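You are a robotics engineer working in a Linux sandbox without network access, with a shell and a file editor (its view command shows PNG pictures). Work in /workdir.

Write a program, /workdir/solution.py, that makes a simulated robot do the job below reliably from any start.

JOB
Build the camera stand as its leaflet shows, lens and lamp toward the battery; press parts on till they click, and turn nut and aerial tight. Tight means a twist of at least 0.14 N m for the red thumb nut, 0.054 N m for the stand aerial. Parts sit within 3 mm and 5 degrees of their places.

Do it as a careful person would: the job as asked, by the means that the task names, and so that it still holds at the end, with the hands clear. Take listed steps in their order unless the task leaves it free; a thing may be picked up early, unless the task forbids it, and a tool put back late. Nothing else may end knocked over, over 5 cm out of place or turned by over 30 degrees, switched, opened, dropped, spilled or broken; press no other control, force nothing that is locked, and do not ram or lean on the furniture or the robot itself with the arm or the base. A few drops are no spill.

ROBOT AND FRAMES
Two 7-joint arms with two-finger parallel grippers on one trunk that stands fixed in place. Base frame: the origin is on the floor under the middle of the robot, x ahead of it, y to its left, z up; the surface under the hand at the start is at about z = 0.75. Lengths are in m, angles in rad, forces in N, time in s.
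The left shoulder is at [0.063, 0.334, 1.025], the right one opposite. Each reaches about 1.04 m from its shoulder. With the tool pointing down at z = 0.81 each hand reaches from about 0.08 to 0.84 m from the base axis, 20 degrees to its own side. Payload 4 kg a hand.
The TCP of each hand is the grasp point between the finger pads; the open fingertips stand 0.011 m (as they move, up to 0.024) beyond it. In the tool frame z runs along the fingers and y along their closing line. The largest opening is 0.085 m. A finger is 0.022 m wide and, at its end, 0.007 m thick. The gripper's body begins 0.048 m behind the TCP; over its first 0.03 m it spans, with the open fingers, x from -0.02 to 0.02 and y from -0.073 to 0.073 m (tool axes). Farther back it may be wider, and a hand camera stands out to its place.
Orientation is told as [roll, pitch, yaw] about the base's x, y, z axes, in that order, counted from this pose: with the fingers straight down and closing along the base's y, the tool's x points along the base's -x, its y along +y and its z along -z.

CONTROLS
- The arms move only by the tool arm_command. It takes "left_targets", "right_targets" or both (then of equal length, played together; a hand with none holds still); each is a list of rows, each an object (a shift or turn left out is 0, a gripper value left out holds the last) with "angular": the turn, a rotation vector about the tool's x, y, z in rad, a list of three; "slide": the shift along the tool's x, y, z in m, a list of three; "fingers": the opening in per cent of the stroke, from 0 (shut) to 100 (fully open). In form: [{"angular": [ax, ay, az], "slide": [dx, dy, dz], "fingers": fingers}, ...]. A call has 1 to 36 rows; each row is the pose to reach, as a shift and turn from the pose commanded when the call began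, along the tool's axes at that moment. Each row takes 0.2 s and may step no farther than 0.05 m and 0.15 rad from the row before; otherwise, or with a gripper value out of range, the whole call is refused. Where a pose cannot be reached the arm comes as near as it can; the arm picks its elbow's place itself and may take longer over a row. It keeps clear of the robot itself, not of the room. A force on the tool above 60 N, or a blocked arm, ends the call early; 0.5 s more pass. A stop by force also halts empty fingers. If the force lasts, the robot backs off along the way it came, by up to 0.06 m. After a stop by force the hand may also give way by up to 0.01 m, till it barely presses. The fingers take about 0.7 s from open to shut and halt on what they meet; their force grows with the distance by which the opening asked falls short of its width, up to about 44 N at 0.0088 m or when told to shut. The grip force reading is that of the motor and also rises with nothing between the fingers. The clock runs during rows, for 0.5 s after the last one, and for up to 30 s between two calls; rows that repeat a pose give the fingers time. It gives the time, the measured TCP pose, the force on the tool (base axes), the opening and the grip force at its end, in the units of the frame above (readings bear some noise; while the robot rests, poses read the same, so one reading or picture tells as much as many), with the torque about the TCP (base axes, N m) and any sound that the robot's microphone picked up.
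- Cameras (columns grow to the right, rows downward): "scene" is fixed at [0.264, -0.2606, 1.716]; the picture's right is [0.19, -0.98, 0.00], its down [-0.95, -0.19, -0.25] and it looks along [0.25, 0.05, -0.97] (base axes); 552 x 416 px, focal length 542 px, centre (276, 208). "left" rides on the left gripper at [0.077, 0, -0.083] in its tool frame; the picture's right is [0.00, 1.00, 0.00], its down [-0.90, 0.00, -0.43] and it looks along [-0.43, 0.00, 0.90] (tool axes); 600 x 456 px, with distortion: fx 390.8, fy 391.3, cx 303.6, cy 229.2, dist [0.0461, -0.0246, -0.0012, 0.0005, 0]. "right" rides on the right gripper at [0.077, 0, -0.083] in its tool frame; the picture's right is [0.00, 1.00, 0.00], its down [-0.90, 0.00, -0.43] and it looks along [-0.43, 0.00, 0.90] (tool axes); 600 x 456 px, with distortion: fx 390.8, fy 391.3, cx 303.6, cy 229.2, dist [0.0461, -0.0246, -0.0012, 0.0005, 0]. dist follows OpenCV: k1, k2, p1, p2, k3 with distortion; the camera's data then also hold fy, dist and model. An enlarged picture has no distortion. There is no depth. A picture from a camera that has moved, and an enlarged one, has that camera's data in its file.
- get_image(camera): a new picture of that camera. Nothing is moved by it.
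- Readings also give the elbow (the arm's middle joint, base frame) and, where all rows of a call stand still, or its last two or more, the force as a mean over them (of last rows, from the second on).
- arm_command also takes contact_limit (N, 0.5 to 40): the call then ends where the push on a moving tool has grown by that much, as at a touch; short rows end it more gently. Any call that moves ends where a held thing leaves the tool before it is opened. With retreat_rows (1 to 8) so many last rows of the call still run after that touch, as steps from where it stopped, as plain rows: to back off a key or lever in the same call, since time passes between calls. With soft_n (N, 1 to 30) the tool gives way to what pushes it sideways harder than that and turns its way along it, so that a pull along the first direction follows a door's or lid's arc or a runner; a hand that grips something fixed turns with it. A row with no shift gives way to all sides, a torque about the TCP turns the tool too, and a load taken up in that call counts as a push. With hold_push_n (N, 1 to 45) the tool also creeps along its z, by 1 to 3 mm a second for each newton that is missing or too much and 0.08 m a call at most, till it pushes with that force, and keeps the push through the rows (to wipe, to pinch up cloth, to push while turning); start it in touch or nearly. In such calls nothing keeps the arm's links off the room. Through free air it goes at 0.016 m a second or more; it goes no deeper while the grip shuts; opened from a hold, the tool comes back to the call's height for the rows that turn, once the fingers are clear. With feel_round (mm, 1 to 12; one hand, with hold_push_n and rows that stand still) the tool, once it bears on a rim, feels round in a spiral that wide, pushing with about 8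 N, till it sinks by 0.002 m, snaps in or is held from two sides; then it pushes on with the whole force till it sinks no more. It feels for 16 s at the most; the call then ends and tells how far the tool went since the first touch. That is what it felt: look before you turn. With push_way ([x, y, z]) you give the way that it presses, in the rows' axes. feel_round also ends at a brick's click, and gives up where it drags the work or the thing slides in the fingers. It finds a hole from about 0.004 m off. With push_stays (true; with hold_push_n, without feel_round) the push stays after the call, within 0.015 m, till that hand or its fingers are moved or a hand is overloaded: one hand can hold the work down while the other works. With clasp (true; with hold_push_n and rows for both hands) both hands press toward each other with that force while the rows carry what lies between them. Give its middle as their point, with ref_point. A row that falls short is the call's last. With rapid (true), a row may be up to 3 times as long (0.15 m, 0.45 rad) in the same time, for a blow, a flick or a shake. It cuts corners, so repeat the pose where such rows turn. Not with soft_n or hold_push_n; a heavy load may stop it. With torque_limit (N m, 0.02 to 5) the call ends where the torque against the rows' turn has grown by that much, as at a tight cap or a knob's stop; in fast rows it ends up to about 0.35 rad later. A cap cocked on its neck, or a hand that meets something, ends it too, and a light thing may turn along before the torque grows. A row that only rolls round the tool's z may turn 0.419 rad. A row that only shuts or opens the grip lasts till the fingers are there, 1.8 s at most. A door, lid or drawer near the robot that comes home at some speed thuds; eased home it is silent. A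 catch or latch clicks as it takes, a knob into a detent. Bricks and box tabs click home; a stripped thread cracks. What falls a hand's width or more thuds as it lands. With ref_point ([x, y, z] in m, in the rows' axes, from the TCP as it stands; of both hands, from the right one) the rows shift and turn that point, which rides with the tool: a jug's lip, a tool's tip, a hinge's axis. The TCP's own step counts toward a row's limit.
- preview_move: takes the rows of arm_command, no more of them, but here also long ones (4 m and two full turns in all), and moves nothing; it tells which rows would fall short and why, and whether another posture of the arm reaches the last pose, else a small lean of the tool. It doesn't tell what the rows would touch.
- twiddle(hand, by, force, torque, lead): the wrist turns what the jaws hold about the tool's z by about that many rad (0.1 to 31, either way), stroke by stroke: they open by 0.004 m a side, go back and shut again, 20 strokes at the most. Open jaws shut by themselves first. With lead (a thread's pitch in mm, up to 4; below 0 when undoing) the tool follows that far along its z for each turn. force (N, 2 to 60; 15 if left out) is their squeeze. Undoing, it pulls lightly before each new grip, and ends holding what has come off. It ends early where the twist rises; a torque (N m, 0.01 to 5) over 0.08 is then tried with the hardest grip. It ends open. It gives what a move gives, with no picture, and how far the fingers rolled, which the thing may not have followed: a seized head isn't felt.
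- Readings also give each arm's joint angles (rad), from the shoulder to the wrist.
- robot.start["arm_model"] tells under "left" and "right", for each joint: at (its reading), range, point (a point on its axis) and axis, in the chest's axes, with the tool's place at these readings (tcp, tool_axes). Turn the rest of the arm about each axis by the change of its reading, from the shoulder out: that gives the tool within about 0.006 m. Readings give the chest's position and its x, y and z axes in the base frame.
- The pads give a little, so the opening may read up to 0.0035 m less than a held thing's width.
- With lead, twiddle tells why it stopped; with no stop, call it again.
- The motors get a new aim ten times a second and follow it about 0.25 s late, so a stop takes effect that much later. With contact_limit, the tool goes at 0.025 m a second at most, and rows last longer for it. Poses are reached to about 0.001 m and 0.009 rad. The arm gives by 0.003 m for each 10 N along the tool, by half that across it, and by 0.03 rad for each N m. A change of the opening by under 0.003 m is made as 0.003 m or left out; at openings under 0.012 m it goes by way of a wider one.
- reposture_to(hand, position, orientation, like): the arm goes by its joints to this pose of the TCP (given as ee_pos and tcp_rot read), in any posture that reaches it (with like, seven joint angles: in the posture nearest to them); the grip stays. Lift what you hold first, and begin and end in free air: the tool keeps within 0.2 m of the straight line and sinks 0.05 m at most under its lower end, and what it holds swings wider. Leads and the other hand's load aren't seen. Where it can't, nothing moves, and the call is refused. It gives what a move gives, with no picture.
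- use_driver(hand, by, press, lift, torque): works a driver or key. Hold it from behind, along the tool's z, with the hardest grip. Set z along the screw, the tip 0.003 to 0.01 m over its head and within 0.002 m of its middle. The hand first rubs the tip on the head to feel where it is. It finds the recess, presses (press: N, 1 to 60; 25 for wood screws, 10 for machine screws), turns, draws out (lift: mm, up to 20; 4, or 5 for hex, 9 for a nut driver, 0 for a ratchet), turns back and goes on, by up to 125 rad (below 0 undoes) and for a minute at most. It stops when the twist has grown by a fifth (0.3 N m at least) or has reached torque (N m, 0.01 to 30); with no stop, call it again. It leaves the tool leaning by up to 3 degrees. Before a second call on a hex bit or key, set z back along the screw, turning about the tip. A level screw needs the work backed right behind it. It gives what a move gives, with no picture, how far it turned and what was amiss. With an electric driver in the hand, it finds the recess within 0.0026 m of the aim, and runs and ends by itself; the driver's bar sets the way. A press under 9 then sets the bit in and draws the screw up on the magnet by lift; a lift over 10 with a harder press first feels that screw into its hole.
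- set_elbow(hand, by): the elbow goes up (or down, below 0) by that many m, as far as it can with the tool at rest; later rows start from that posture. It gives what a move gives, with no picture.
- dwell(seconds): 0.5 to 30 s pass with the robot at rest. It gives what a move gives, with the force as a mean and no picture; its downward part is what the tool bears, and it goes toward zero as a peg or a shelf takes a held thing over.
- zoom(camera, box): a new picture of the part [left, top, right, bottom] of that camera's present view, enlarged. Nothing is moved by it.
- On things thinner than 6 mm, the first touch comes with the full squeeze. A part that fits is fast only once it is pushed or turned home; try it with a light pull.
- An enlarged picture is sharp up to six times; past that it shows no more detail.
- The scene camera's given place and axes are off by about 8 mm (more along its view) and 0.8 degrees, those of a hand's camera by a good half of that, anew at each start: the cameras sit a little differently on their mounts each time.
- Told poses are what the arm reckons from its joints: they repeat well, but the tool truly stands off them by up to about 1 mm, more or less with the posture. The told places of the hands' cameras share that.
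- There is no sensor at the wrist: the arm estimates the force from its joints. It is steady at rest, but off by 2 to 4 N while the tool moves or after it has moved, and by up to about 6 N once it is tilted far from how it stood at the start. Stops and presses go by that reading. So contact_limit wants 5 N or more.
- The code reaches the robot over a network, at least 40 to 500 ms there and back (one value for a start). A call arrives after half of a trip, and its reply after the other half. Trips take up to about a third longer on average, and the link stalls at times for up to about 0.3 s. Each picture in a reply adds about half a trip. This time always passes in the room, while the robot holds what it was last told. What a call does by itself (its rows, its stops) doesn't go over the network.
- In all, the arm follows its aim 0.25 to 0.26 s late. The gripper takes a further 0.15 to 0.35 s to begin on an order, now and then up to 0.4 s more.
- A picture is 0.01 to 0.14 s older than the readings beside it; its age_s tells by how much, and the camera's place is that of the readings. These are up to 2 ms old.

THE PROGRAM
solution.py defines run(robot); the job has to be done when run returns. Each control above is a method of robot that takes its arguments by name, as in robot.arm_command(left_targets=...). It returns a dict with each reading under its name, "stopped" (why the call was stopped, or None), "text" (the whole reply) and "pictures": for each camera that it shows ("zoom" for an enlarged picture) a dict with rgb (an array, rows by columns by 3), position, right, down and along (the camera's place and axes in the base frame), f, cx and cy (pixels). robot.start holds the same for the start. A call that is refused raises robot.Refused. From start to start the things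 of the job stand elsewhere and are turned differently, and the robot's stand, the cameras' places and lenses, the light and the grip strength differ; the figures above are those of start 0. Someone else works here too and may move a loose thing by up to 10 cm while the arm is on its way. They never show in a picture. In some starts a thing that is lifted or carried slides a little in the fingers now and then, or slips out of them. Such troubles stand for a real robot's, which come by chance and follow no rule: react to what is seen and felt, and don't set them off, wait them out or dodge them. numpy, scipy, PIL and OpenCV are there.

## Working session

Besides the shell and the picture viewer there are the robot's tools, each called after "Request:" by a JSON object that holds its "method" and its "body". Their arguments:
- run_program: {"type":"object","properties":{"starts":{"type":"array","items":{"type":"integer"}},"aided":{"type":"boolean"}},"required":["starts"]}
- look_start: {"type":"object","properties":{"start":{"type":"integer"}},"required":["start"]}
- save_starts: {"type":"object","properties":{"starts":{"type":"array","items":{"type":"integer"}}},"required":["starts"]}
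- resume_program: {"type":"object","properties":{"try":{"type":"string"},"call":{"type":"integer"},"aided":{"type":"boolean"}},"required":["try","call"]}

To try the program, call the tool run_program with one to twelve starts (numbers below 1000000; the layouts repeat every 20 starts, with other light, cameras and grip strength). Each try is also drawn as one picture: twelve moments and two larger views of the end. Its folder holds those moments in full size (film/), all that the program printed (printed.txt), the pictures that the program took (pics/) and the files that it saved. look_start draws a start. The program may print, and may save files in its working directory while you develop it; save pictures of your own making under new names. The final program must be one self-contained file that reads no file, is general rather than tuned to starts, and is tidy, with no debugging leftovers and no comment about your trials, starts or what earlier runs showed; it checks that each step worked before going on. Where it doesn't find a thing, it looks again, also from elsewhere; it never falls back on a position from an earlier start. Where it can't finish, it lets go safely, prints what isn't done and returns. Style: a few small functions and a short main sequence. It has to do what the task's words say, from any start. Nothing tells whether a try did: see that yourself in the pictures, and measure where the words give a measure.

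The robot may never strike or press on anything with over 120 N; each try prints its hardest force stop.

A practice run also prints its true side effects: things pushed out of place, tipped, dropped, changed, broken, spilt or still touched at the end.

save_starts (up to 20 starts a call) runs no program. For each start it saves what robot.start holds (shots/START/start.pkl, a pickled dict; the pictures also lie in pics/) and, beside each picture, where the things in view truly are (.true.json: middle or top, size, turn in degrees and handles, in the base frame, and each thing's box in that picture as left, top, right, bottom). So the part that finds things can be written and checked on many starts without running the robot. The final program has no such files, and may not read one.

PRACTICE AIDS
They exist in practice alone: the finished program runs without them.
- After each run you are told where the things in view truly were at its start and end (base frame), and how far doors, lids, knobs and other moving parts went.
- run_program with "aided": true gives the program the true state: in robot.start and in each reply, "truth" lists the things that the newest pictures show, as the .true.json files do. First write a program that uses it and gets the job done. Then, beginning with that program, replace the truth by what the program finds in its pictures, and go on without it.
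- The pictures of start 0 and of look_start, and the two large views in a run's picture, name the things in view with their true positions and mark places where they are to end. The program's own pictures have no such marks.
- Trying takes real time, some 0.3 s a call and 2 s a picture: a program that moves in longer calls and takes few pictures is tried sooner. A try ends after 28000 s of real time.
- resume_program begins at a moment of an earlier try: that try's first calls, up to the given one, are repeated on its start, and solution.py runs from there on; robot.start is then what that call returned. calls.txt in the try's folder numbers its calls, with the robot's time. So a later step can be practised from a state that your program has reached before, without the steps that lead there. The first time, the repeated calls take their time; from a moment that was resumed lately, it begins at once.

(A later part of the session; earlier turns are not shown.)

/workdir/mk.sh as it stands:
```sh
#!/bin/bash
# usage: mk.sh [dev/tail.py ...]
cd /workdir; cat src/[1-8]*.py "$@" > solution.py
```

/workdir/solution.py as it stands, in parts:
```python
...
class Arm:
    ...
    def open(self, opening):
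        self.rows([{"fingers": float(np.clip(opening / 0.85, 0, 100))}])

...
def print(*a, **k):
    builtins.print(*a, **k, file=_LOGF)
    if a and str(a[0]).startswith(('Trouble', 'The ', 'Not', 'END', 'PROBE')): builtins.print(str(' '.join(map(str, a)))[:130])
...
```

```bash
cd /workdir; cat runs/058_start57/log.txt | grep -v "TRUE\|check_seat" | head -70 | cut -c1-170
```

```text
-- mark 0 t832.0 real 0
  survey t876 # [2] wall -690.0 missing [] moved {} off {'microphone': 4, 'camera': 4}
-- mark 1 t876.2 real 98
   inspect#12 camera 3 [0.97, 0.97, 0.97, 0.97] [0.1 0.8] up [-0.7  0.8  0. ]
Trouble: there was no good way to carry the camera.
-- mark 2 t942.1 real 163
  survey t982 # [15] wall -690.0 missing [] moved {'camera': array([44. , 12.8])} off {'microphone': 4, 'camera': 4}
-- mark 3 t982.3 real 266
   inspect#25 camera 3 [0.94, 0.94, 0.94, 0.94] [0.3 0.9] up [-0.6  0.8  0. ]
Trouble: there was no good way to carry the camera.
-- mark 4 t1060.3 real 357
  survey t1108 # [28] wall -690.0 missing [] moved {'camera': array([25.4, 46.1])} off {'microphone': 4}
-- mark 5 t1108.7 real 466
   inspect#38 camera 3 [0.92, 0.92, 0.92, 0.92] [0.5 1.9] up [0.1 1.  0.2]
== camera t1158 move price 19.7 grip 42/60 *0 slant 11 0 [ 707.5 -260.1  768.7] -> [ 640. -256.  772.]
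   see#39 take/sight camera [ 0.2 -0.1  0.2] [0.  0.1 0. ] 0.93 true-err [-0.2  0.3 -0.1] 
   see#40 put_down/check_grip/check_grip camera [ 0.3  0.3 -0.1] [0.2 0.1 0. ] 0.88 true-err [0.1 0.4 0.7] apart 0.5
   t1185 put_down/feel  z -0.1 F [-1.   1.1  0.2] w 42.1  row 11: touch commanded pose now lies on the row's line,  
-- mark 6 t1187.6 real 565
== camera t1187 move price 8.3 grip 42/60 *0 slant -35 55 [ 640. -256.  772.] -> [ 620.  -356.5  750. ]
   see#41 take/sight camera [0.4 0.  0.1] [0.  0.2 0. ] 0.95 true-err [-0.5 -0.1 -0.5] 
   see#42 put_down/check_grip/check_grip camera [ 0.   0.1 -0.5] [ 0. -0. -0.] 0.94 true-err [0.1 0.6 0.2] apart 0.4
   t1212 put_down/feel  z 0.8 F [-4.6  2.6  2.3] w 42.1  row 10: touch commanded pose now lies on the row's line,  
-- mark 7 t1214.7 real 610
== camera t1214 MOUNT price 2.6 grip 42/60 *0 slant 0 0 [ 620.  -356.5  750. ] -> [ 499.5 -209.8  865. ]
   see#43 take/sight camera [ 0.3 -0.3  0. ] [-0.  -0.  -0.4] 0.95 true-err [0.2 0.7 0. ] 
   see#44 insert foot [ 0.  0. -0.] [-0.  -0.  -0.3] 0.8 true-err [-0.4 -0.2  0. ] 
   see#45 insert bridge [-0.5  0.5  0. ] [ 0.  -0.   0.7] 0.87 true-err [-0.5  0.6 -0.6] 
   see#46 insert/check_grip/check_grip camera [-0.   0.8 -4.6] [1.1 0.  0. ] 0.82 true-err [-0.3 -0.1  0.3] apart 3.7
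   SLID [ 0.8 -0.   4.6] [ 0.   1.1 -0. ] found 0.82 0.82 True
-- mark 8 t1242.2 real 654
   see#47 fasten/press/sight foot [-0.1  0.2  0. ] [-0. -0. -0.] 0.83 true-err [-0.2 -0.2  0. ] 
   see#48 fasten/press/sight camera [-0.3 -0.4  0. ] [-0.   0.  -0.1] 0.78 true-err [ 0.1 -0.  -1.4] 
   t1252 fasten/press/feel  [ 500.2 -201.7  933.2] F [-3.   3.2  1.5] w 0.0  row 7: touch commanded pose now lies on the row's line, a 
   t1254 fasten/press/push_till_click/push {'hold_push_n': 10} [ 499.6 -200.6  931.3] F [-2.2  4.7  9.8] w 0.0   
   t1256 fasten/press/push_till_click/push {'hold_push_n': 16} [ 499.4 -200.   930.7] F [-2.8  5.  16.4] w 0.0   
   t1258 fasten/press/push_till_click/push {'hold_push_n': 22} [ 499.6 -199.8  930. ] F [-2.6  7.6 23.4] w 0.0   
   t1260 fasten/press/push_till_click/push {'hold_push_n': 28} [ 499.6 -199.6  929. ] F [-0.3  6.3 28.3] w 0.0   snap
   t1263 fasten/press/push_till_click/push {'hold_push_n': 2} [ 499.9 -201.7  930.9] F [-2.2  3.8  3. ] w 0.0   
The camera stand is built.
END t 1272.3 elbow 227 calls 124 pics 49 real 712
   foot [0. 0. 0.] -0.0   battery [0. 0. 0.] -0.0   aerial [ 0.1 -0.2  0. ] -0.0   column [-0.5 -0.2  0. ] -0.0   bridge [ 0.3 -0.1  0. ] 0.3   nut [-0.1 -0.1  0. ] -0.0 
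```

```bash
cd /workdir; rm -rf src_old8; cp -r src src_old8; ./mk.sh && awk 'length>120{print FILENAME":"FNR}' solution.py; python3 -m pyflakes solution.py 2>&1 | head; python3 - <<'E'
import re,ast
s=open('/workdir/solution.py').read(); t=ast.parse(s)
names=set()
for n in ast.walk(t):
    if isinstance(n,(ast.FunctionDef,ast.ClassDef)): names.add(n.name)
    if isinstance(n,ast.Name) and isinstance(n.ctx,ast.Store): names.add(n.id)
    if isinstance(n,ast.Attribute) and isinstance(n.ctx,ast.Store): names.add(n.attr)
    if isinstance(n,ast.arg): names.add(n.arg)
print([n for n in names if len(re.findall(r'\b'+n+r'\b',s))<2])
print(sorted([(n.end_lineno-n.lineno+1,n.name) for n in ast.walk(t) if isinstance(n,ast.FunctionDef)])[-8:], len(s.splitlines()))
E
cat src/2_shapes.py src/3_sight.py
```

```text
python3.13: No module named pyflakes
[]
[(21, 'match'), (23, 'fasten'), (23, 'postures'), (23, 'travel'), (24, 'insert'), (24, 'take'), (26, 'survey'), (31, 'fit')] 1732
# ---------------------------------------------------------------- shapes

def rect(width, depth):
    return np.array([[1, -1], [1, 1], [-1, 1], [-1, -1]]) * [width / 2, depth / 2]


def ring(diameter, sides=24):
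    angles = (np.arange(sides) + 0.5) * 2 * np.pi / sides
    return np.c_[np.cos(angles), np.sin(angles)] * diameter / 2


class Solid:
    """A convex body between a lower and an upper outline. A very thin one is a mark drawn on a face."""

    def __init__(self, lower, upper, z0, z1, colour, place, bevel=0.0):
        self.moved = lambda T: Solid(lower, upper, z0, z1, colour, T @ place, bevel)
        count = len(lower)
        low, high = apply(place, np.c_[lower, [z0] * count]), apply(place, np.c_[upper, [z1] * count])
        next_low, next_high = np.roll(low, -1, 0), np.roll(high, -1, 0)
        up, side = np.tile(place[:3, 2], (count, 1)), unit(np.cross(next_low - low, high - low))
        self.flat, self.colour, self.bevel, self.corners = z1 - z0 < 1, colour, bevel, np.r_[low, high]
        self.normals = np.r_[side, up[:1], -up[:1]]
        self.offsets = (self.normals * np.r_[low, high[:1], low[:1]]).sum(1)
        self.edges = [(high, next_high, up, up, True)] if self.flat else [
            (high, next_high, side, up, count < 13 or side[0] @ up[0] < 0.3),
            (low, next_low, side, -up, count < 13 or side[0] @ up[0] > -0.3),
            (low, high, np.roll(side, 1, 0), side, count < 9)]

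    def entry(self, points, rays):
        """How far each ray runs until it enters the body; infinity where it misses."""
        rate = rays @ self.normals.T + 1e-9
        run = (self.offsets - 0.05 - points @ self.normals.T) / rate
        enter, leave = np.where(rate < 0, run, -1e4).max(1), np.where(rate >= 0, run, 1e4).min(1)
        return np.where(leave > np.maximum(enter, 0.2), enter, np.inf)


def box(width, depth, z0, z1, colour=None, place=HERE, bevel=0.7):
    return Solid(rect(width, depth), rect(width, depth), z0, z1, colour, place, bevel)


def rod(lower, upper, z0, z1, colour=None, place=HERE, sides=24):
    return Solid(ring(lower, sides), ring(upper, sides), z0, z1, colour, place)


def spindle(colour, *profile):
    """Rods that join smoothly, with these diameters at these heights."""
    rods = [rod(lower, upper, z0, z1, colour) for (lower, z0), (upper, z1) in zip(profile, profile[1:])]
    for below, above in zip(rods, rods[1:]):
        below.edges[0] = (*below.edges[0][:3], above.edges.pop(1)[2], False)
    return rods


def mark(outline, place, colour=None):
    return Solid(outline, outline, -0.5, 0.06, colour, place)


class Shape:
    """Solids and marks, with sample points along all their edges."""

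    def __init__(self, *pieces, spacing=1.5):
        self.pieces = pieces
        self.solids = [piece for piece in pieces if not piece.flat]
        self.corners = np.vstack([solid.corners for solid in self.solids])
        self.middle = (self.corners.min(0) + self.corners.max(0)) / 2
        samples = []
        for piece in pieces:
            for starts, ends, first, second, sharp in piece.edges:
                for a, b, n1, n2 in zip(starts, ends, first, second):
                    count = max(1, int(np.linalg.norm(b - a) / spacing))
                    samples += [np.r_[a + (i + 0.5) / count * (b - a), unit(b - a), n1, n2, piece.bevel, sharp]
                                for i in range(count)]
        self.samples = np.array(samples)

    def hides(self, points, eye):
        rays, reach = unit(eye - points), np.linalg.norm(eye - points, axis=1)
        return np.any([solid.entry(points, rays) < reach for solid in self.solids], axis=0)

    def contour(self, eye):
        """The edge points that show from the eye, and the edges' directions there."""
        points, along, n1, n2, bevel, sharp = np.split(self.samples, [3, 6, 9, 12, 13], axis=1)
        rays = unit(eye - points)
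        front1, front2 = (rays * n1).sum(1) > 0, (rays * n2).sum(1) > 0
        rim = front1 != front2
        shown = rim | (front1 & front2 & (sharp[:, 0] > 0))
        shown[shown] = ~self.hides(points[shown], eye)
        out, across = n1 + n2, unit(np.cross(rays, along))
        across *= np.sign((across * out).sum(1))[:, None]
        rounded = points + bevel * (np.where(rim[:, None], across, unit(out)) - out)
        return rounded[shown], along[shown]

    def rest(self, turned):
        """The pose of the shape, turned so, with its middle over the origin and its lowest point at z = 0."""
        corners = apply(turned, self.corners)
        low, high = corners.min(0), corners.max(0)
        return at(-(low[0] + high[0]) / 2, -(low[1] + high[1]) / 2, -low[2]) @ turned

    def from_above(self, T, places):
        """The height and colour that the shape, at pose T, shows over each of the places (n x 2)."""
        starts = apply(inv(T), np.c_[places, np.full(len(places), 2000.0)])
        runs = np.array([piece.entry(starts, np.tile(-T[2, :3], (len(places), 1))) for piece in self.pieces])
        return 2000 - runs.min(0), np.array([piece.colour for piece in self.pieces])[runs.argmin(0)]


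# Each part stands upright in its own frame: the origin is in its underside and its front looks along -y.
FRONT, BACK = rx(90), rx(-90)
SHAPES = {
    "foot": Shape(box(100, 60, 0, 1.2), box(150, 110, 1.2, 20, "dark", bevel=3),
                  box(36, 36, 20, 40, "dark", at(0, 20)), mark(rect(27.5, 27.5), at(0, 20, 40), "dark"),
                  box(48.8, 24.8, 20, 36, "dark", at(0, -36)), mark(rect(43.5, 19.6), at(0, -36, 36), "dark"),
                  rod(5.6, 5.6, 20, 27.6, None, at(58, -36)), spacing=2.5),
    "battery": Shape(box(40, 16, 0, 48, "blue", bevel=1), mark(rect(32, 20.4), at(0, -8, 31.8) @ FRONT, "light"),
                     mark(rect(32, 20.4), at(0, 8, 31.8) @ BACK, "light")),
    "aerial": Shape(rod(12.6, 12.6, 0, 12), *spindle("dark", (12.3, 12), (12.7, 31), (8.7, 71), (7, 74.7))),
    "column": Shape(box(24, 24, 0, 85, "light"), box(14, 14, 85, 94, "light"), rod(6, 6, 94, 109, "light")),
    "bridge": Shape(box(164, 30, 0, 10, "dark"), *[mark(rect(14.7, 14.7), face) for face in (at(z=10), rx(180))],
                    *[box(17.6, 10.4, 10, 18.7, "light", at(x)) for x in (-58, 58)]),
    "nut": Shape(rod(17.5, 17.5, 0, 3.4, "red"), rod(26.6, 26.6, 3.4, 14, "red", sides=12),
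                 mark(ring(6.6), at(0, 0, 14)), spacing=1),
    "camera": Shape(box(42, 30, 0, 10, "white"), box(42, 30, 10, 32, "white"), box(42, 30, 32, 48, "white"),
                    rod(24.7, 24.7, 0, 7, "dark", at(0, -15, 27) @ FRONT),
                    mark(ring(4.3), at(0, 0, 47.9)), mark(ring(6.7), at(13, 6, 48), "dark"),
                    mark(rect(19.5, 12), rx(180), "dark")),
    "lamp": Shape(box(50, 32.8, 0, 11, "dark", at(0, -4.4), bevel=1), box(50, 24, 11, 51.7, "dark", bevel=1),
                  *[box(3.4, 8.8, 11, 46, "dark", at(x, -16.4), bevel=0.5) for x in (-23.2, 23.2)],
                  *[box(4.4, 3.3, 11, 44, "dark", at(x, -19), bevel=0.5) for x in (-19.3, 19.3)],
                  mark(rect(38, 34), at(0, -12.2, 31.7) @ FRONT), mark(rect(19.5, 12), rx(180), "dark")),
    "filter": Shape(box(41.9, 4.2, 0, 53.7, "orange", bevel=0.5)),
    "microphone": Shape(rod(3.4, 3.4, 1, 14), rod(13, 13, 14, 40, "light"),
                        *spindle("dark", (14, 40), (20.8, 43.2), (20.8, 56.4), (16, 59.6)), spacing=1),
    "rack": Shape(box(180, 40, 0, 20, "light"), spacing=3),
}


# ---------------------------------------------------------------- pictures

MOUNT = at(77.5, -0.9, -83.5) @ ry(-25.47) @ rz(90)


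def fingertip(opening):
    """How far the fingertips stand beyond the TCP."""
    return np.sqrt(57.0 ** 2 - (opening / 2 - 5.5) ** 2) - 32.5


def hand_boxes(opening):
    """The hand as boxes in the tool frame: width, depth, lowest z, highest z, and x, y of the middle."""
    tip, half = fingertip(opening), opening / 2
    boxes = [(40, 84, -100, -48, 0, 0), (76, 76, -260, -98, 0, 0), (24, 38, -118, -81, -44, 0),
             (36, 32, -113, -83, 79, 0), (40, 90, -162, -141, 57, 0), (110, 110, -360, -260, 0, 0)]
    for side in (-1, 1):
        boxes += [(22, 7, tip - 38, tip, 0, side * (half + 3.5)), (20, 7, tip - 42, tip - 6, 0, side * (half + 10.5)),
                  (30, 31, tip - 60, tip - 39, 0, side * (half + 16.5)), (40, 50, -90, tip - 60, 0, side * 49)]
    return boxes


class View:
    """A picture from the hand camera, free of distortion. `correction` takes the told camera pose to the true one."""

    correction = HERE

    def __init__(self, picture, opening):
        self.rgb, self.f, self.centre = picture["rgb"], picture["f"], np.array([picture["cx"], picture["cy"]])
        if "dist" in picture:
            lens = np.array([[self.f, 0, picture["cx"]], [0, picture["fy"], picture["cy"]], [0, 0, 1]])
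            ideal = np.array([[self.f, 0, picture["cx"]], [0, self.f, picture["cy"]], [0, 0, 1]])
            maps = cv2.initUndistortRectifyMap(lens, np.array(picture["dist"]), None, ideal,
                                               self.rgb.shape[1::-1], cv2.CV_32FC1)
            self.rgb = cv2.remap(self.rgb, *maps, cv2.INTER_LINEAR, borderMode=cv2.BORDER_REPLICATE)
        axes = Rotation.from_matrix(np.array([picture["right"], picture["down"], picture["along"]]).T)
        self.told = pose(1000 * np.array(picture["position"]), axes.as_rotvec())
        self.tool = self.told @ inv(MOUNT)
        self.tone = cv2.GaussianBlur(np.log(self.rgb.astype(np.float32) + 25), (0, 0), 0.8)
        self.fingers = Shape(*[box(w + 2, d + 2, z0, z1 + 1, place=at(x, y))
                               for w, d, z0, z1, x, y in hand_boxes(opening)[6:]], spacing=1e3)

    @property
    def camera(self):
        return self.told @ View.correction

    def pixels(self, seen):
        """Where points given in the camera's frame fall in the picture."""
        return self.centre + self.f * seen[..., :2] / np.maximum(seen[..., 2:], 1)

    def apart(self, points, others):
        """How far (mm) the points seem to lie from the others at the most, across the line of sight."""
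        seen, moved = apply(inv(self.camera), points), apply(inv(self.camera), others)
        return np.linalg.norm(np.cross(unit(seen), moved), axis=1).max()

    def within(self, pixels):
        return ((pixels > 3) & (pixels < np.array(self.rgb.shape[1::-1]) - 4)).all(-1)

    def unhidden(self, load):
        """An image that is 0 where the fingers or their load (points in the tool frame) are in the way, else 1."""
        image = np.ones(self.rgb.shape[:2], np.uint8)
        for points in [solid.corners for solid in self.fingers.solids] + [*load]:
            outline = cv2.convexHull(self.pixels(apply(inv(MOUNT @ View.correction), points)).astype(np.int32))
            cv2.fillConvexPoly(image, outline, 0)
        return cv2.erode(image, np.ones((15, 15), np.uint8))

    def strange_edges(self, known):
        """An image that is 1 near those edges that none of the known shapes, each with its pose, accounts for."""
        edges = cv2.Canny(np.uint8(100 * (self.tone - 3.2)), 14, 28, L2gradient=True) // 255
        for shape, T in known:
            points = shape.contour((inv(T) @ self.camera)[:3, 3])[0]
            for pixel in self.pixels(apply(inv(self.camera) @ T, points)):
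                cv2.circle(edges, np.int32(pixel.round()), 2, 0, -1)
        return cv2.dilate(edges, disc(5))

    def nearest_edges(self, pixels, normals, reach):
        """For each pixel the offset of the likeliest edge along its normal, and that edge's contrast."""
        steps = np.arange(-reach - 2, reach + 3)
        profile = 0
        for aside in (-2, 0, 2):
            line = (pixels + aside * normals[:, ::-1] * [1, -1])[:, None] + steps[:, None] * normals[:, None]
            profile = profile + cv2.remap(self.tone, line.astype(np.float32), None, cv2.INTER_LINEAR,
                                          borderMode=cv2.BORDER_REPLICATE) / 3
        slope, steps = np.linalg.norm(profile[:, 2:] - profile[:, :-2], axis=2), steps[2:-2]
        before, here, after = slope[:, :-2], slope[:, 1:-1], slope[:, 2:]
        merit = np.where((here >= before) & (here > after), here / (here + 0.15), 0) * np.exp(-(steps / reach) ** 2)
        best = np.arange(len(pixels)), merit.argmax(1)
        bend = np.minimum(before[best] - 2 * here[best] + after[best], -1e-6)
        offsets = steps[best[1]] + np.clip((before[best] - after[best]) / bend / 2, -0.5, 0.5)
        return offsets, np.where(merit[best] > 0, here[best], 0)

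    def match(self, shape, T, reach, blockers=()):
        """Pairs the shape's contour with edges in the picture up to `reach` mm off.

        Gives the contour points (camera frame), the way each is measured, how far off it is (mm) and the contrast.
        """
        camera = self.camera
        points, along = shape.contour((inv(T) @ camera)[:3, 3])
        into = inv(camera) @ T
        seen = apply(into, points)
        shown = self.within(self.pixels(seen))
        for other, place in [(self.fingers, self.tool), *blockers]:
            eye = (inv(place) @ camera)[:3, 3]
            shown[shown] = ~other.hides(apply(inv(place) @ T, points[shown]), eye)
        if not shown.any():
            return np.zeros((0, 3)), np.zeros((0, 3)), np.zeros(0), np.zeros(0)
        seen, along = seen[shown], along[shown] @ into[:3, :3].T
        normals = unit(self.pixels(seen + 0.1 * along) - self.pixels(seen))[:, ::-1] * [1, -1]
        scale = self.f / seen[:, 2]
        offsets, contrast = self.nearest_edges(self.pixels(seen), normals, max(2, round(reach * scale.mean())))
        ways = np.c_[normals, -(normals * seen[:, :2]).sum(1) / seen[:, 2]]
        return seen, ways, offsets / scale, contrast


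ON_TABLE = (30, 30, 0.01, 0.01, 0.01, 500)
ANYHOW = (30, 30, 30, 500, 500, 500)
IN_HAND = (6, 0.3, 6, 3, 150, 3)
IN_SEAT = (1, 1, 4, 15, 15, 30)
FROM_AFAR = (8, 6, 4, 3, 2, 1.5)
FINE = (3, 2, 1.5, 1, 0.7, 0.7)
COARSE = (6, 4) + FINE


def fit(views, shape, T, freedom=ON_TABLE, frame=None, reaches=FINE, blockers=(), calibrate=False):
    """Moves the pose T until the shape's contour lies on the edges in all views.

    `freedom` is how far it may be expected to shift (mm) and turn (mrad) along the axes of `frame`.
    With `calibrate` the camera's place on the hand is fitted too. Gives the pose and the share of contour found.
    """
    frame = pose(T[:3, 3]) if frame is None else frame
    stiffness = np.diag(0.2 / np.r_[freedom, (5, 5, 5, 8, 8, 8) if calibrate else [1e-6] * 6] ** 2)
    first, mounted, total, found = T, View.correction, np.zeros(12), 0.0
    for reach in reaches:
        slopes, misses, contrasts = [], [], []
        for view in views:
            seen, ways, off, contrast = view.match(shape, T, reach, blockers)
            into = inv(frame) @ view.camera
            local, local_ways = apply(into, seen), ways @ into[:3, :3].T
            slopes.append(np.c_[local_ways, np.cross(local, local_ways) / 1000, -ways, -np.cross(seen, ways) / 1000])
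            misses.append(off)
            contrasts.append(contrast)
        J, miss, contrast = np.vstack(slopes), np.concatenate(misses), np.concatenate(contrasts)
        if len(miss) < 30:
            return first, 0.0
        step = np.zeros(12)
        for _ in range(5):
            weight = (contrast / (contrast + 0.1)) ** 2 / (1 + (3 * (miss - J @ step) / reach) ** 2) ** 2
            step = np.linalg.solve(J.T @ (J * weight[:, None]) + stiffness, J.T @ (weight * miss) - stiffness @ total)
        total += step
        T = frame @ pose(total[:3], total[3:6] / 1000) @ inv(frame) @ first
        if calibrate:
            View.correction = mounted @ pose(total[6:9], total[9:] / 1000)
        found = np.mean(np.minimum(contrast / 0.08, 1) ** 2 * (np.abs(miss - J @ step) < 0.6 * reach))
    return T, found


def held_pose(view, shape, T, pads):
    """The pose of a part that was at T between the pads and may have slid down or swung since, and the share found."""
    def merit(result):
        seen, found = result
        unmoved = view.apart(apply(T, shape.corners), apply(seen, shape.corners)) < 1.5
        return found - 0.1 * (not unmoved) - np.dot(gap(pads, seen @ inv(T) @ pads), [0.004, 0.0025])

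    fits = [fit([view], shape, T, IN_HAND, pads, COARSE)]
    if merit(fits[0]) < 0.8:
        fits += [fit([view], shape, at(z=-drop) @ pads @ ry(turn) @ inv(pads) @ T, IN_HAND, pads, COARSE)
                 for turn in (0, 7, -7, 15, -15, 25, -25, 40, -40, 60, -60) for drop in (-4, 0, 4, 9, 15)]
    return max(fits, key=merit)
```

```bash
cd /workdir && ./mk.sh && wc -l solution.py && python3 -c "import ast;ast.parse(open('solution.py').read());print('ok')" && md5sum solution.py && grep -n "open(\|pickle\|log(" solution.py | head
```

```text
1732 solution.py
ok
4d5884db9b939a2cfefcb5dabf321341  solution.py
242:        self.tone = cv2.GaussianBlur(np.log(self.rgb.astype(np.float32) + 25), (0, 0), 0.8)
521:            red, green, blue = cv2.split(np.log(cv2.GaussianBlur(view.rgb.astype(np.float32), (0, 0), 0.7) + 6))
853:    def open(self, opening):
1231:            self.arm.open(85)
1355:        arm.open(grip.width + 8)
1360:    arm.open(0)
1375:    arm.open(grip.opening)
1383:    arm.open(0)
1385:        arm.open(grip.opening)
1399:    bench.arm.open(bench.grip.opening)
```

Request:
{"method": "run_program", "body": {"starts": [202,205,208,211]}}

```text
start 202: the program ran to its end; ended at 1115 s after 364 calls; force stops 0; side effects: none; picture: runs/059_start202/film.png
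truly, at the start (base frame, m): stand foot middle [0.616, -0.393, 0.77], turned -177.0 degrees; stand bridge middle [0.581, -0.569, 0.759], turned -88.0 degrees; lamp filter middle [0.615, -0.175, 0.781], turned 0.0 degrees; stand battery middle [0.335, -0.441, 0.758], turned 37.0 degrees; stand aerial middle [0.555, -0.175, 0.791], turned -90.0 degrees; stand column middle [0.712, -0.488, 0.805], turned -74.0 degrees; red thumb nut middle [0.466, -0.246, 0.757], turned -1.0 degrees; stand camera middle [0.688, -0.122, 0.768], turned 46.0 degrees; stand lamp middle [0.346, -0.266, 0.766], turned -85.0 degrees; plug-in microphone middle [0.436, -0.466, 0.758], turned -39.0 degrees; battery cell middle [0.69, 0.02, 0.786], turned -90.0 degrees; battery cell middle [0.69, 0.052, 0.786], turned -90.0 degrees; thumb nut middle [0.46, -0.05, 0.757], turned -90.0 degrees; contact board middle [0.605, -0.05, 0.754], turned 0.0 degrees; pack base middle [0.565, 0.1, 0.8], turned -90.0 degrees; battery cell middle [0.69, 0.084, 0.786], turned -90.0 degrees
truly, at the end (base frame, m): stand foot middle [0.616, -0.393, 0.77], turned -177.0 degrees; stand bridge middle [0.617, -0.413, 0.865], turned -178.0 degrees; lamp filter middle [0.559, -0.4, 0.904], turned -178.0 degrees; stand battery middle [0.614, -0.357, 0.794], turned -177.0 degrees; stand aerial middle [0.556, -0.36, 0.808], turned -96.0 degrees; stand column middle [0.617, -0.413, 0.825], turned -177.0 degrees; red thumb nut middle [0.617, -0.413, 0.872], turned -6.0 degrees; stand camera middle [0.675, -0.408, 0.889], turned -178.0 degrees; stand lamp middle [0.559, -0.41, 0.891], turned -178.0 degrees; plug-in microphone middle [0.675, -0.411, 0.929], turned -124.0 degrees; cell spacer middle [0.605, 0.25,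 0.755], turned 0.0 degrees
The camera stand is built.

start 205: the program ran to its end; ended at 2373 s after 727 calls; force stops 0; side effects: none; picture: runs/059_start205/film.png
truly, at the start (base frame, m): stand foot middle [0.525, -0.265, 0.77], turned -85.0 degrees; stand bridge middle [0.565, -0.562, 0.759], turned 4.0 degrees; lamp filter middle [0.615, -0.075, 0.781], turned 0.0 degrees; stand battery middle [0.483, -0.442, 0.758], turned -30.0 degrees; stand aerial middle [0.555, -0.075, 0.791], turned -90.0 degrees; stand column middle [0.529, -0.378, 0.805], turned -99.0 degrees; red thumb nut middle [0.658, -0.336, 0.757], turned 29.0 degrees; stand camera middle [0.689, -0.183, 0.768], turned -126.0 degrees; stand lamp middle [0.392, -0.472, 0.766], turned 25.0 degrees; plug-in microphone middle [0.66, -0.017, 0.759], turned -44.0 degrees; cell spacer middle [0.605, 0.35, 0.755], turned 0.0 degrees; battery cell middle [0.69, 0.281, 0.786], turned -90.0 degrees; battery cell middle [0.69, 0.248, 0.786], turned -90.0 degrees; pack base middle [0.565, 0.2, 0.8], turned -90.0 degrees; pack cover middle [0.48, 0.2, 0.754], turned -90.0 degrees; battery cell middle [0.69, 0.216, 0.786], turned -90.0 degrees
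truly, at the end (base frame, m): stand foot middle [0.525, -0.265, 0.77], turned -85.0 degrees; stand bridge middle [0.545, -0.264, 0.865], turned -86.0 degrees; lamp filter middle [0.535, -0.322, 0.904], turned -86.0 degrees; stand battery middle [0.489, -0.269, 0.794], turned -85.0 degrees; stand aerial middle [0.495, -0.326, 0.808], turned -145.0 degrees; stand column middle [0.545, -0.264, 0.825], turned -85.0 degrees; red thumb nut middle [0.545, -0.264, 0.872], turned -2.0 degrees; stand camera middle [0.538, -0.206, 0.889], turned -84.0 degrees; stand lamp middle [0.545, -0.322, 0.891], turned -87.0 degrees; plug-in microphone middle [0.541, -0.206, 0.929], turned -116.0 degrees; cell spacer middle [0.605, 0.35, 0.755], turned 0.0 degrees; pack cover middle [0.48, 0.2, 0.754], turned -90.0 degrees; pack base middle [0.565, 0.2, 0.8], turned -90.0 degrees
Trouble: the arm was stopped (stopped in row 8 (right hand): the held thing left the tool; the commanded pose is now the measured one).
Trouble: the arm was stopped (stopped in row 16 (right hand): the held thing left the tool; the commanded pose is now the measured one).
Trouble: the camera is not where it was.
The camera does not click on this shoe, so the bridge has to be turned round.
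Trouble: the arm was stopped (stopped in row 7 (right hand): the held thing left the tool; the commanded pose is now the measured one).
The camera stand is built.

start 208: the program ran to its end; ended at 1105 s after 374 calls; force stops 0; side effects: none; picture: runs/059_start208/film.png
truly, at the start (base frame, m): stand foot middle [0.366, -0.348, 0.77], turned 114.0 degrees; stand bridge middle [0.647, -0.073, 0.759], turned -168.0 degrees; lamp filter middle [0.615, -0.125, 0.781], turned 0.0 degrees; stand battery middle [0.667, -0.42, 0.758], turned -14.0 degrees; stand aerial middle [0.555, -0.125, 0.791], turned -90.0 degrees; stand column middle [0.682, -0.331, 0.805], turned -107.0 degrees; red thumb nut middle [0.575, -0.478, 0.757], turned 16.0 degrees; stand camera middle [0.55, -0.286, 0.768], turned 158.0 degrees; stand lamp middle [0.498, -0.496, 0.766], turned -174.0 degrees; plug-in microphone middle [0.392, -0.227, 0.758], turned 154.0 degrees; cell spacer middle [0.605, 0.3, 0.755], turned 0.0 degrees; battery cell middle [0.69, 0.23, 0.786], turned -90.0 degrees; battery cell middle [0.69, 0.198, 0.786], turned -90.0 degrees; pack base middle [0.565, 0.15, 0.8], turned -90.0 degrees; pack cover middle [0.48, 0.15, 0.754], turned -90.0 degrees; battery cell middle [0.69, 0.166, 0.786], turned -90.0 degrees
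truly, at the end (base frame, m): stand foot middle [0.362, -0.351, 0.77], turned 107.0 degrees; stand bridge middle [0.343, -0.357, 0.865], turned 108.0 degrees; lamp filter middle [0.339, -0.298, 0.904], turned 108.0 degrees; stand battery middle [0.396, -0.341, 0.794], turned 108.0 degrees; stand aerial middle [0.379, -0.285, 0.808], turned -134.0 degrees; stand column middle [0.343, -0.357, 0.825], turned 107.0 degrees; red thumb nut middle [0.343, -0.357, 0.872], turned -6.0 degrees; stand camera middle [0.364, -0.411, 0.889], turned 107.0 degrees; stand lamp middle [0.329, -0.3, 0.891], turned 108.0 degrees; plug-in microphone middle [0.36, -0.412, 0.929], turned 84.0 degrees; cell spacer middle [0.605, 0.3, 0.755], turned 0.0 degrees; pack cover middle [0.48, 0.15, 0.754], turned -90.0 degrees
Trouble: the bridge is not where it was.
The camera stand is built.

start 211: the program ran to its end; ended at 1102 s after 414 calls; force stops 0; side effects: none; picture: runs/059_start211/film.png
truly, at the start (base frame, m): stand foot middle [0.638, -0.3, 0.77], turned 7.0 degrees; stand bridge middle [0.402, -0.28, 0.759], turned -89.0 degrees; lamp filter middle [0.615, -0.075, 0.781], turned 0.0 degrees; stand battery middle [0.703, -0.42, 0.758], turned -158.0 degrees; stand aerial middle [0.555, -0.075, 0.791], turned -90.0 degrees; stand column middle [0.619, -0.436, 0.805], turned -88.0 degrees; red thumb nut middle [0.687, -0.149, 0.757], turned 65.0 degrees; stand camera middle [0.5, -0.158, 0.768], turned 128.0 degrees; stand lamp middle [0.451, -0.465, 0.766], turned 171.0 degrees; plug-in microphone middle [0.649, -0.212, 0.759], turned 154.0 degrees; thumb nut middle [0.46, 0.05, 0.757], turned -90.0 degrees; contact board middle [0.605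, 0.05, 0.754], turned 0.0 degrees; pack cover middle [0.48, 0.2, 0.754], turned -90.0 degrees; pack base middle [0.565, 0.2, 0.8], turned -90.0 degrees; battery cell middle [0.69, 0.12, 0.786], turned -90.0 degrees; battery cell middle [0.69, 0.152, 0.786], turned -90.0 degrees
truly, at the end (base frame, m): stand foot middle [0.638, -0.299, 0.77], turned 8.0 degrees; stand bridge middle [0.636, -0.28, 0.865], turned 8.0 degrees; lamp filter middle [0.695, -0.286, 0.904], turned 10.0 degrees; stand battery middle [0.643, -0.335, 0.794], turned 8.0 degrees; stand aerial middle [0.7, -0.327, 0.808], turned -63.0 degrees; stand column middle [0.635, -0.279, 0.825], turned 8.0 degrees; red thumb nut middle [0.635, -0.279, 0.872], turned 54.0 degrees; stand camera middle [0.579, -0.291, 0.889], turned 8.0 degrees; stand lamp middle [0.694, -0.276, 0.891], turned 10.0 degrees; plug-in microphone middle [0.578, -0.288, 0.929], turned -120.0 degrees; cell spacer middle [0.605, 0.35, 0.755], turned 0.0 degrees; pack cover middle [0.48, 0.2, 0.754], turned -90.0 degrees; pack base middle [0.565, 0.2, 0.8], turned -90.0 degrees
Trouble: the microphone did not go into its seat.
The camera stand is built.
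```

View /workdir/runs/059_start205/film.png

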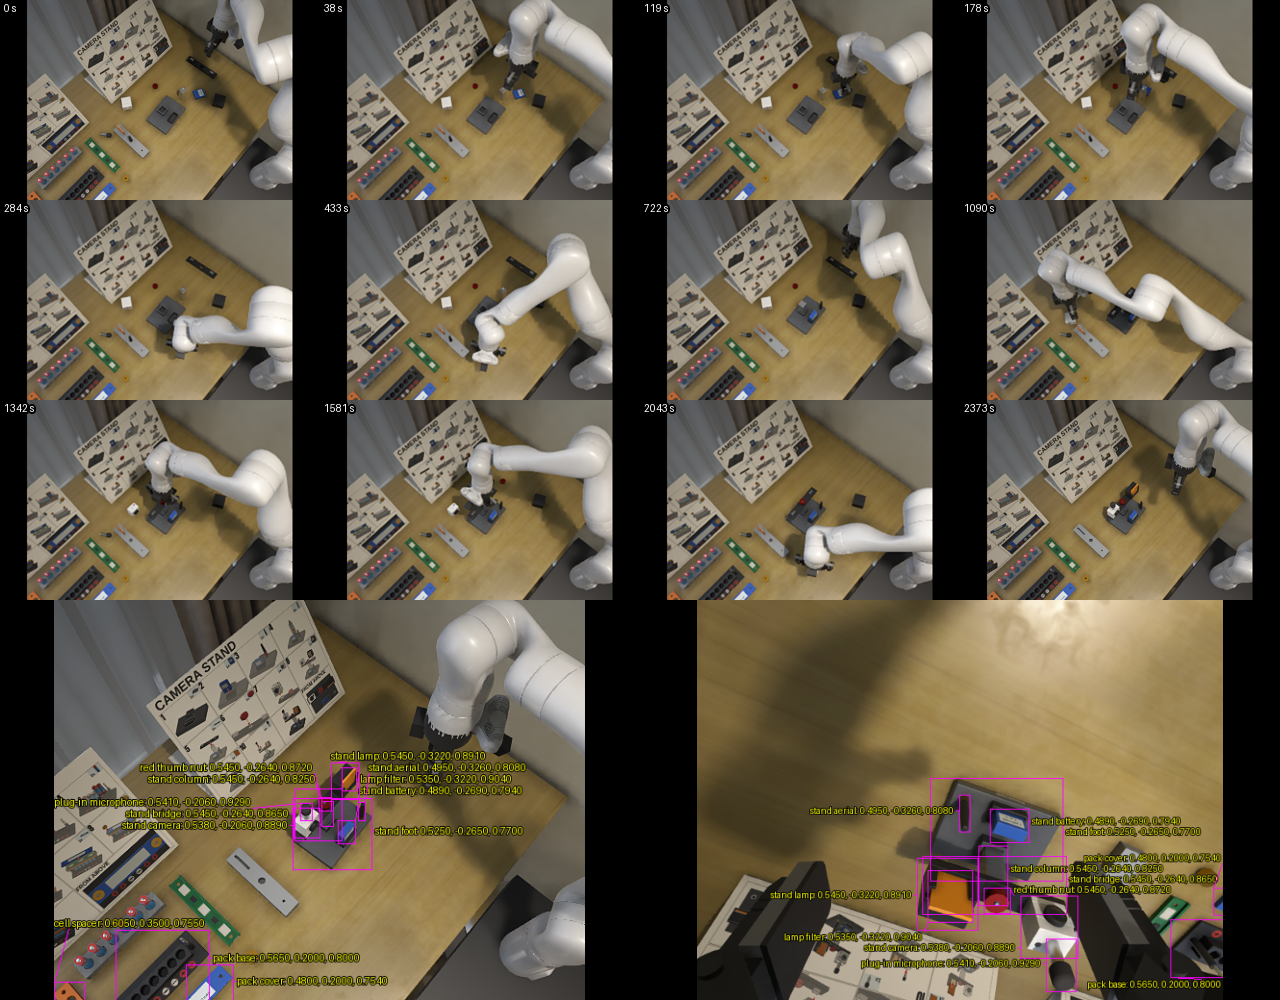

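```bash
cd /workdir; ls runs/059_start205; for r in runs/059_*; do echo $r; grep -n "twiddle" $r/calls.txt | cut -c1-260; done
```

```text
calls.txt
film
film.png
pics
printed.txt
solution.py
runs/059_start202
82:82 283.5 s twiddle
83:83 310.0 s twiddle
84:84 321.7 s twiddle
147:147 520.2 s twiddle
148:148 580.1 s twiddle
149:149 633.7 s twiddle
150:150 645.7 s twiddle
runs/059_start205
192:192 610.0 s twiddle
193:193 647.4 s twiddle
194:194 659.7 s twiddle
259:259 852.7 s twiddle
260:260 912.5 s twiddle
261:261 966.6 s twiddle
262:262 979.3 s twiddle
382:382 1273.3 s twiddle
386:386 1294.3 s twiddle
390:390 1315.2 s twiddle
394:394 1336.3 s twiddle
398:398 1357.0 s twiddle
402:402 1377.7 s twiddle
406:406 1397.9 s twiddle
410:410 1418.5 s twiddle
414:414 1439.4 s twiddle
418:418 1460.2 s twiddle
422:422 1480.4 s twiddle
426:426 1500.8 s twiddle
430:430 1519.4 s twiddle
484:484 1690.8 s twiddle
485:485 1751.2 s twiddle
486:486 1818.4 s twiddle
487:487 1830.8 s twiddle
runs/059_start208
85:85 259.0 s twiddle
86:86 294.4 s twiddle
87:87 306.3 s twiddle
171:171 532.7 s twiddle
172:172 594.0 s twiddle
173:173 660.7 s twiddle
174:174 673.0 s twiddle
runs/059_start211
116:116 312.4 s twiddle
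117:117 338.8 s twiddle
118:118 350.6 s twiddle
191:191 554.1 s twiddle
192:192 614.4 s twiddle
193:193 666.8 s twiddle
194:194 678.3 s twiddle
```

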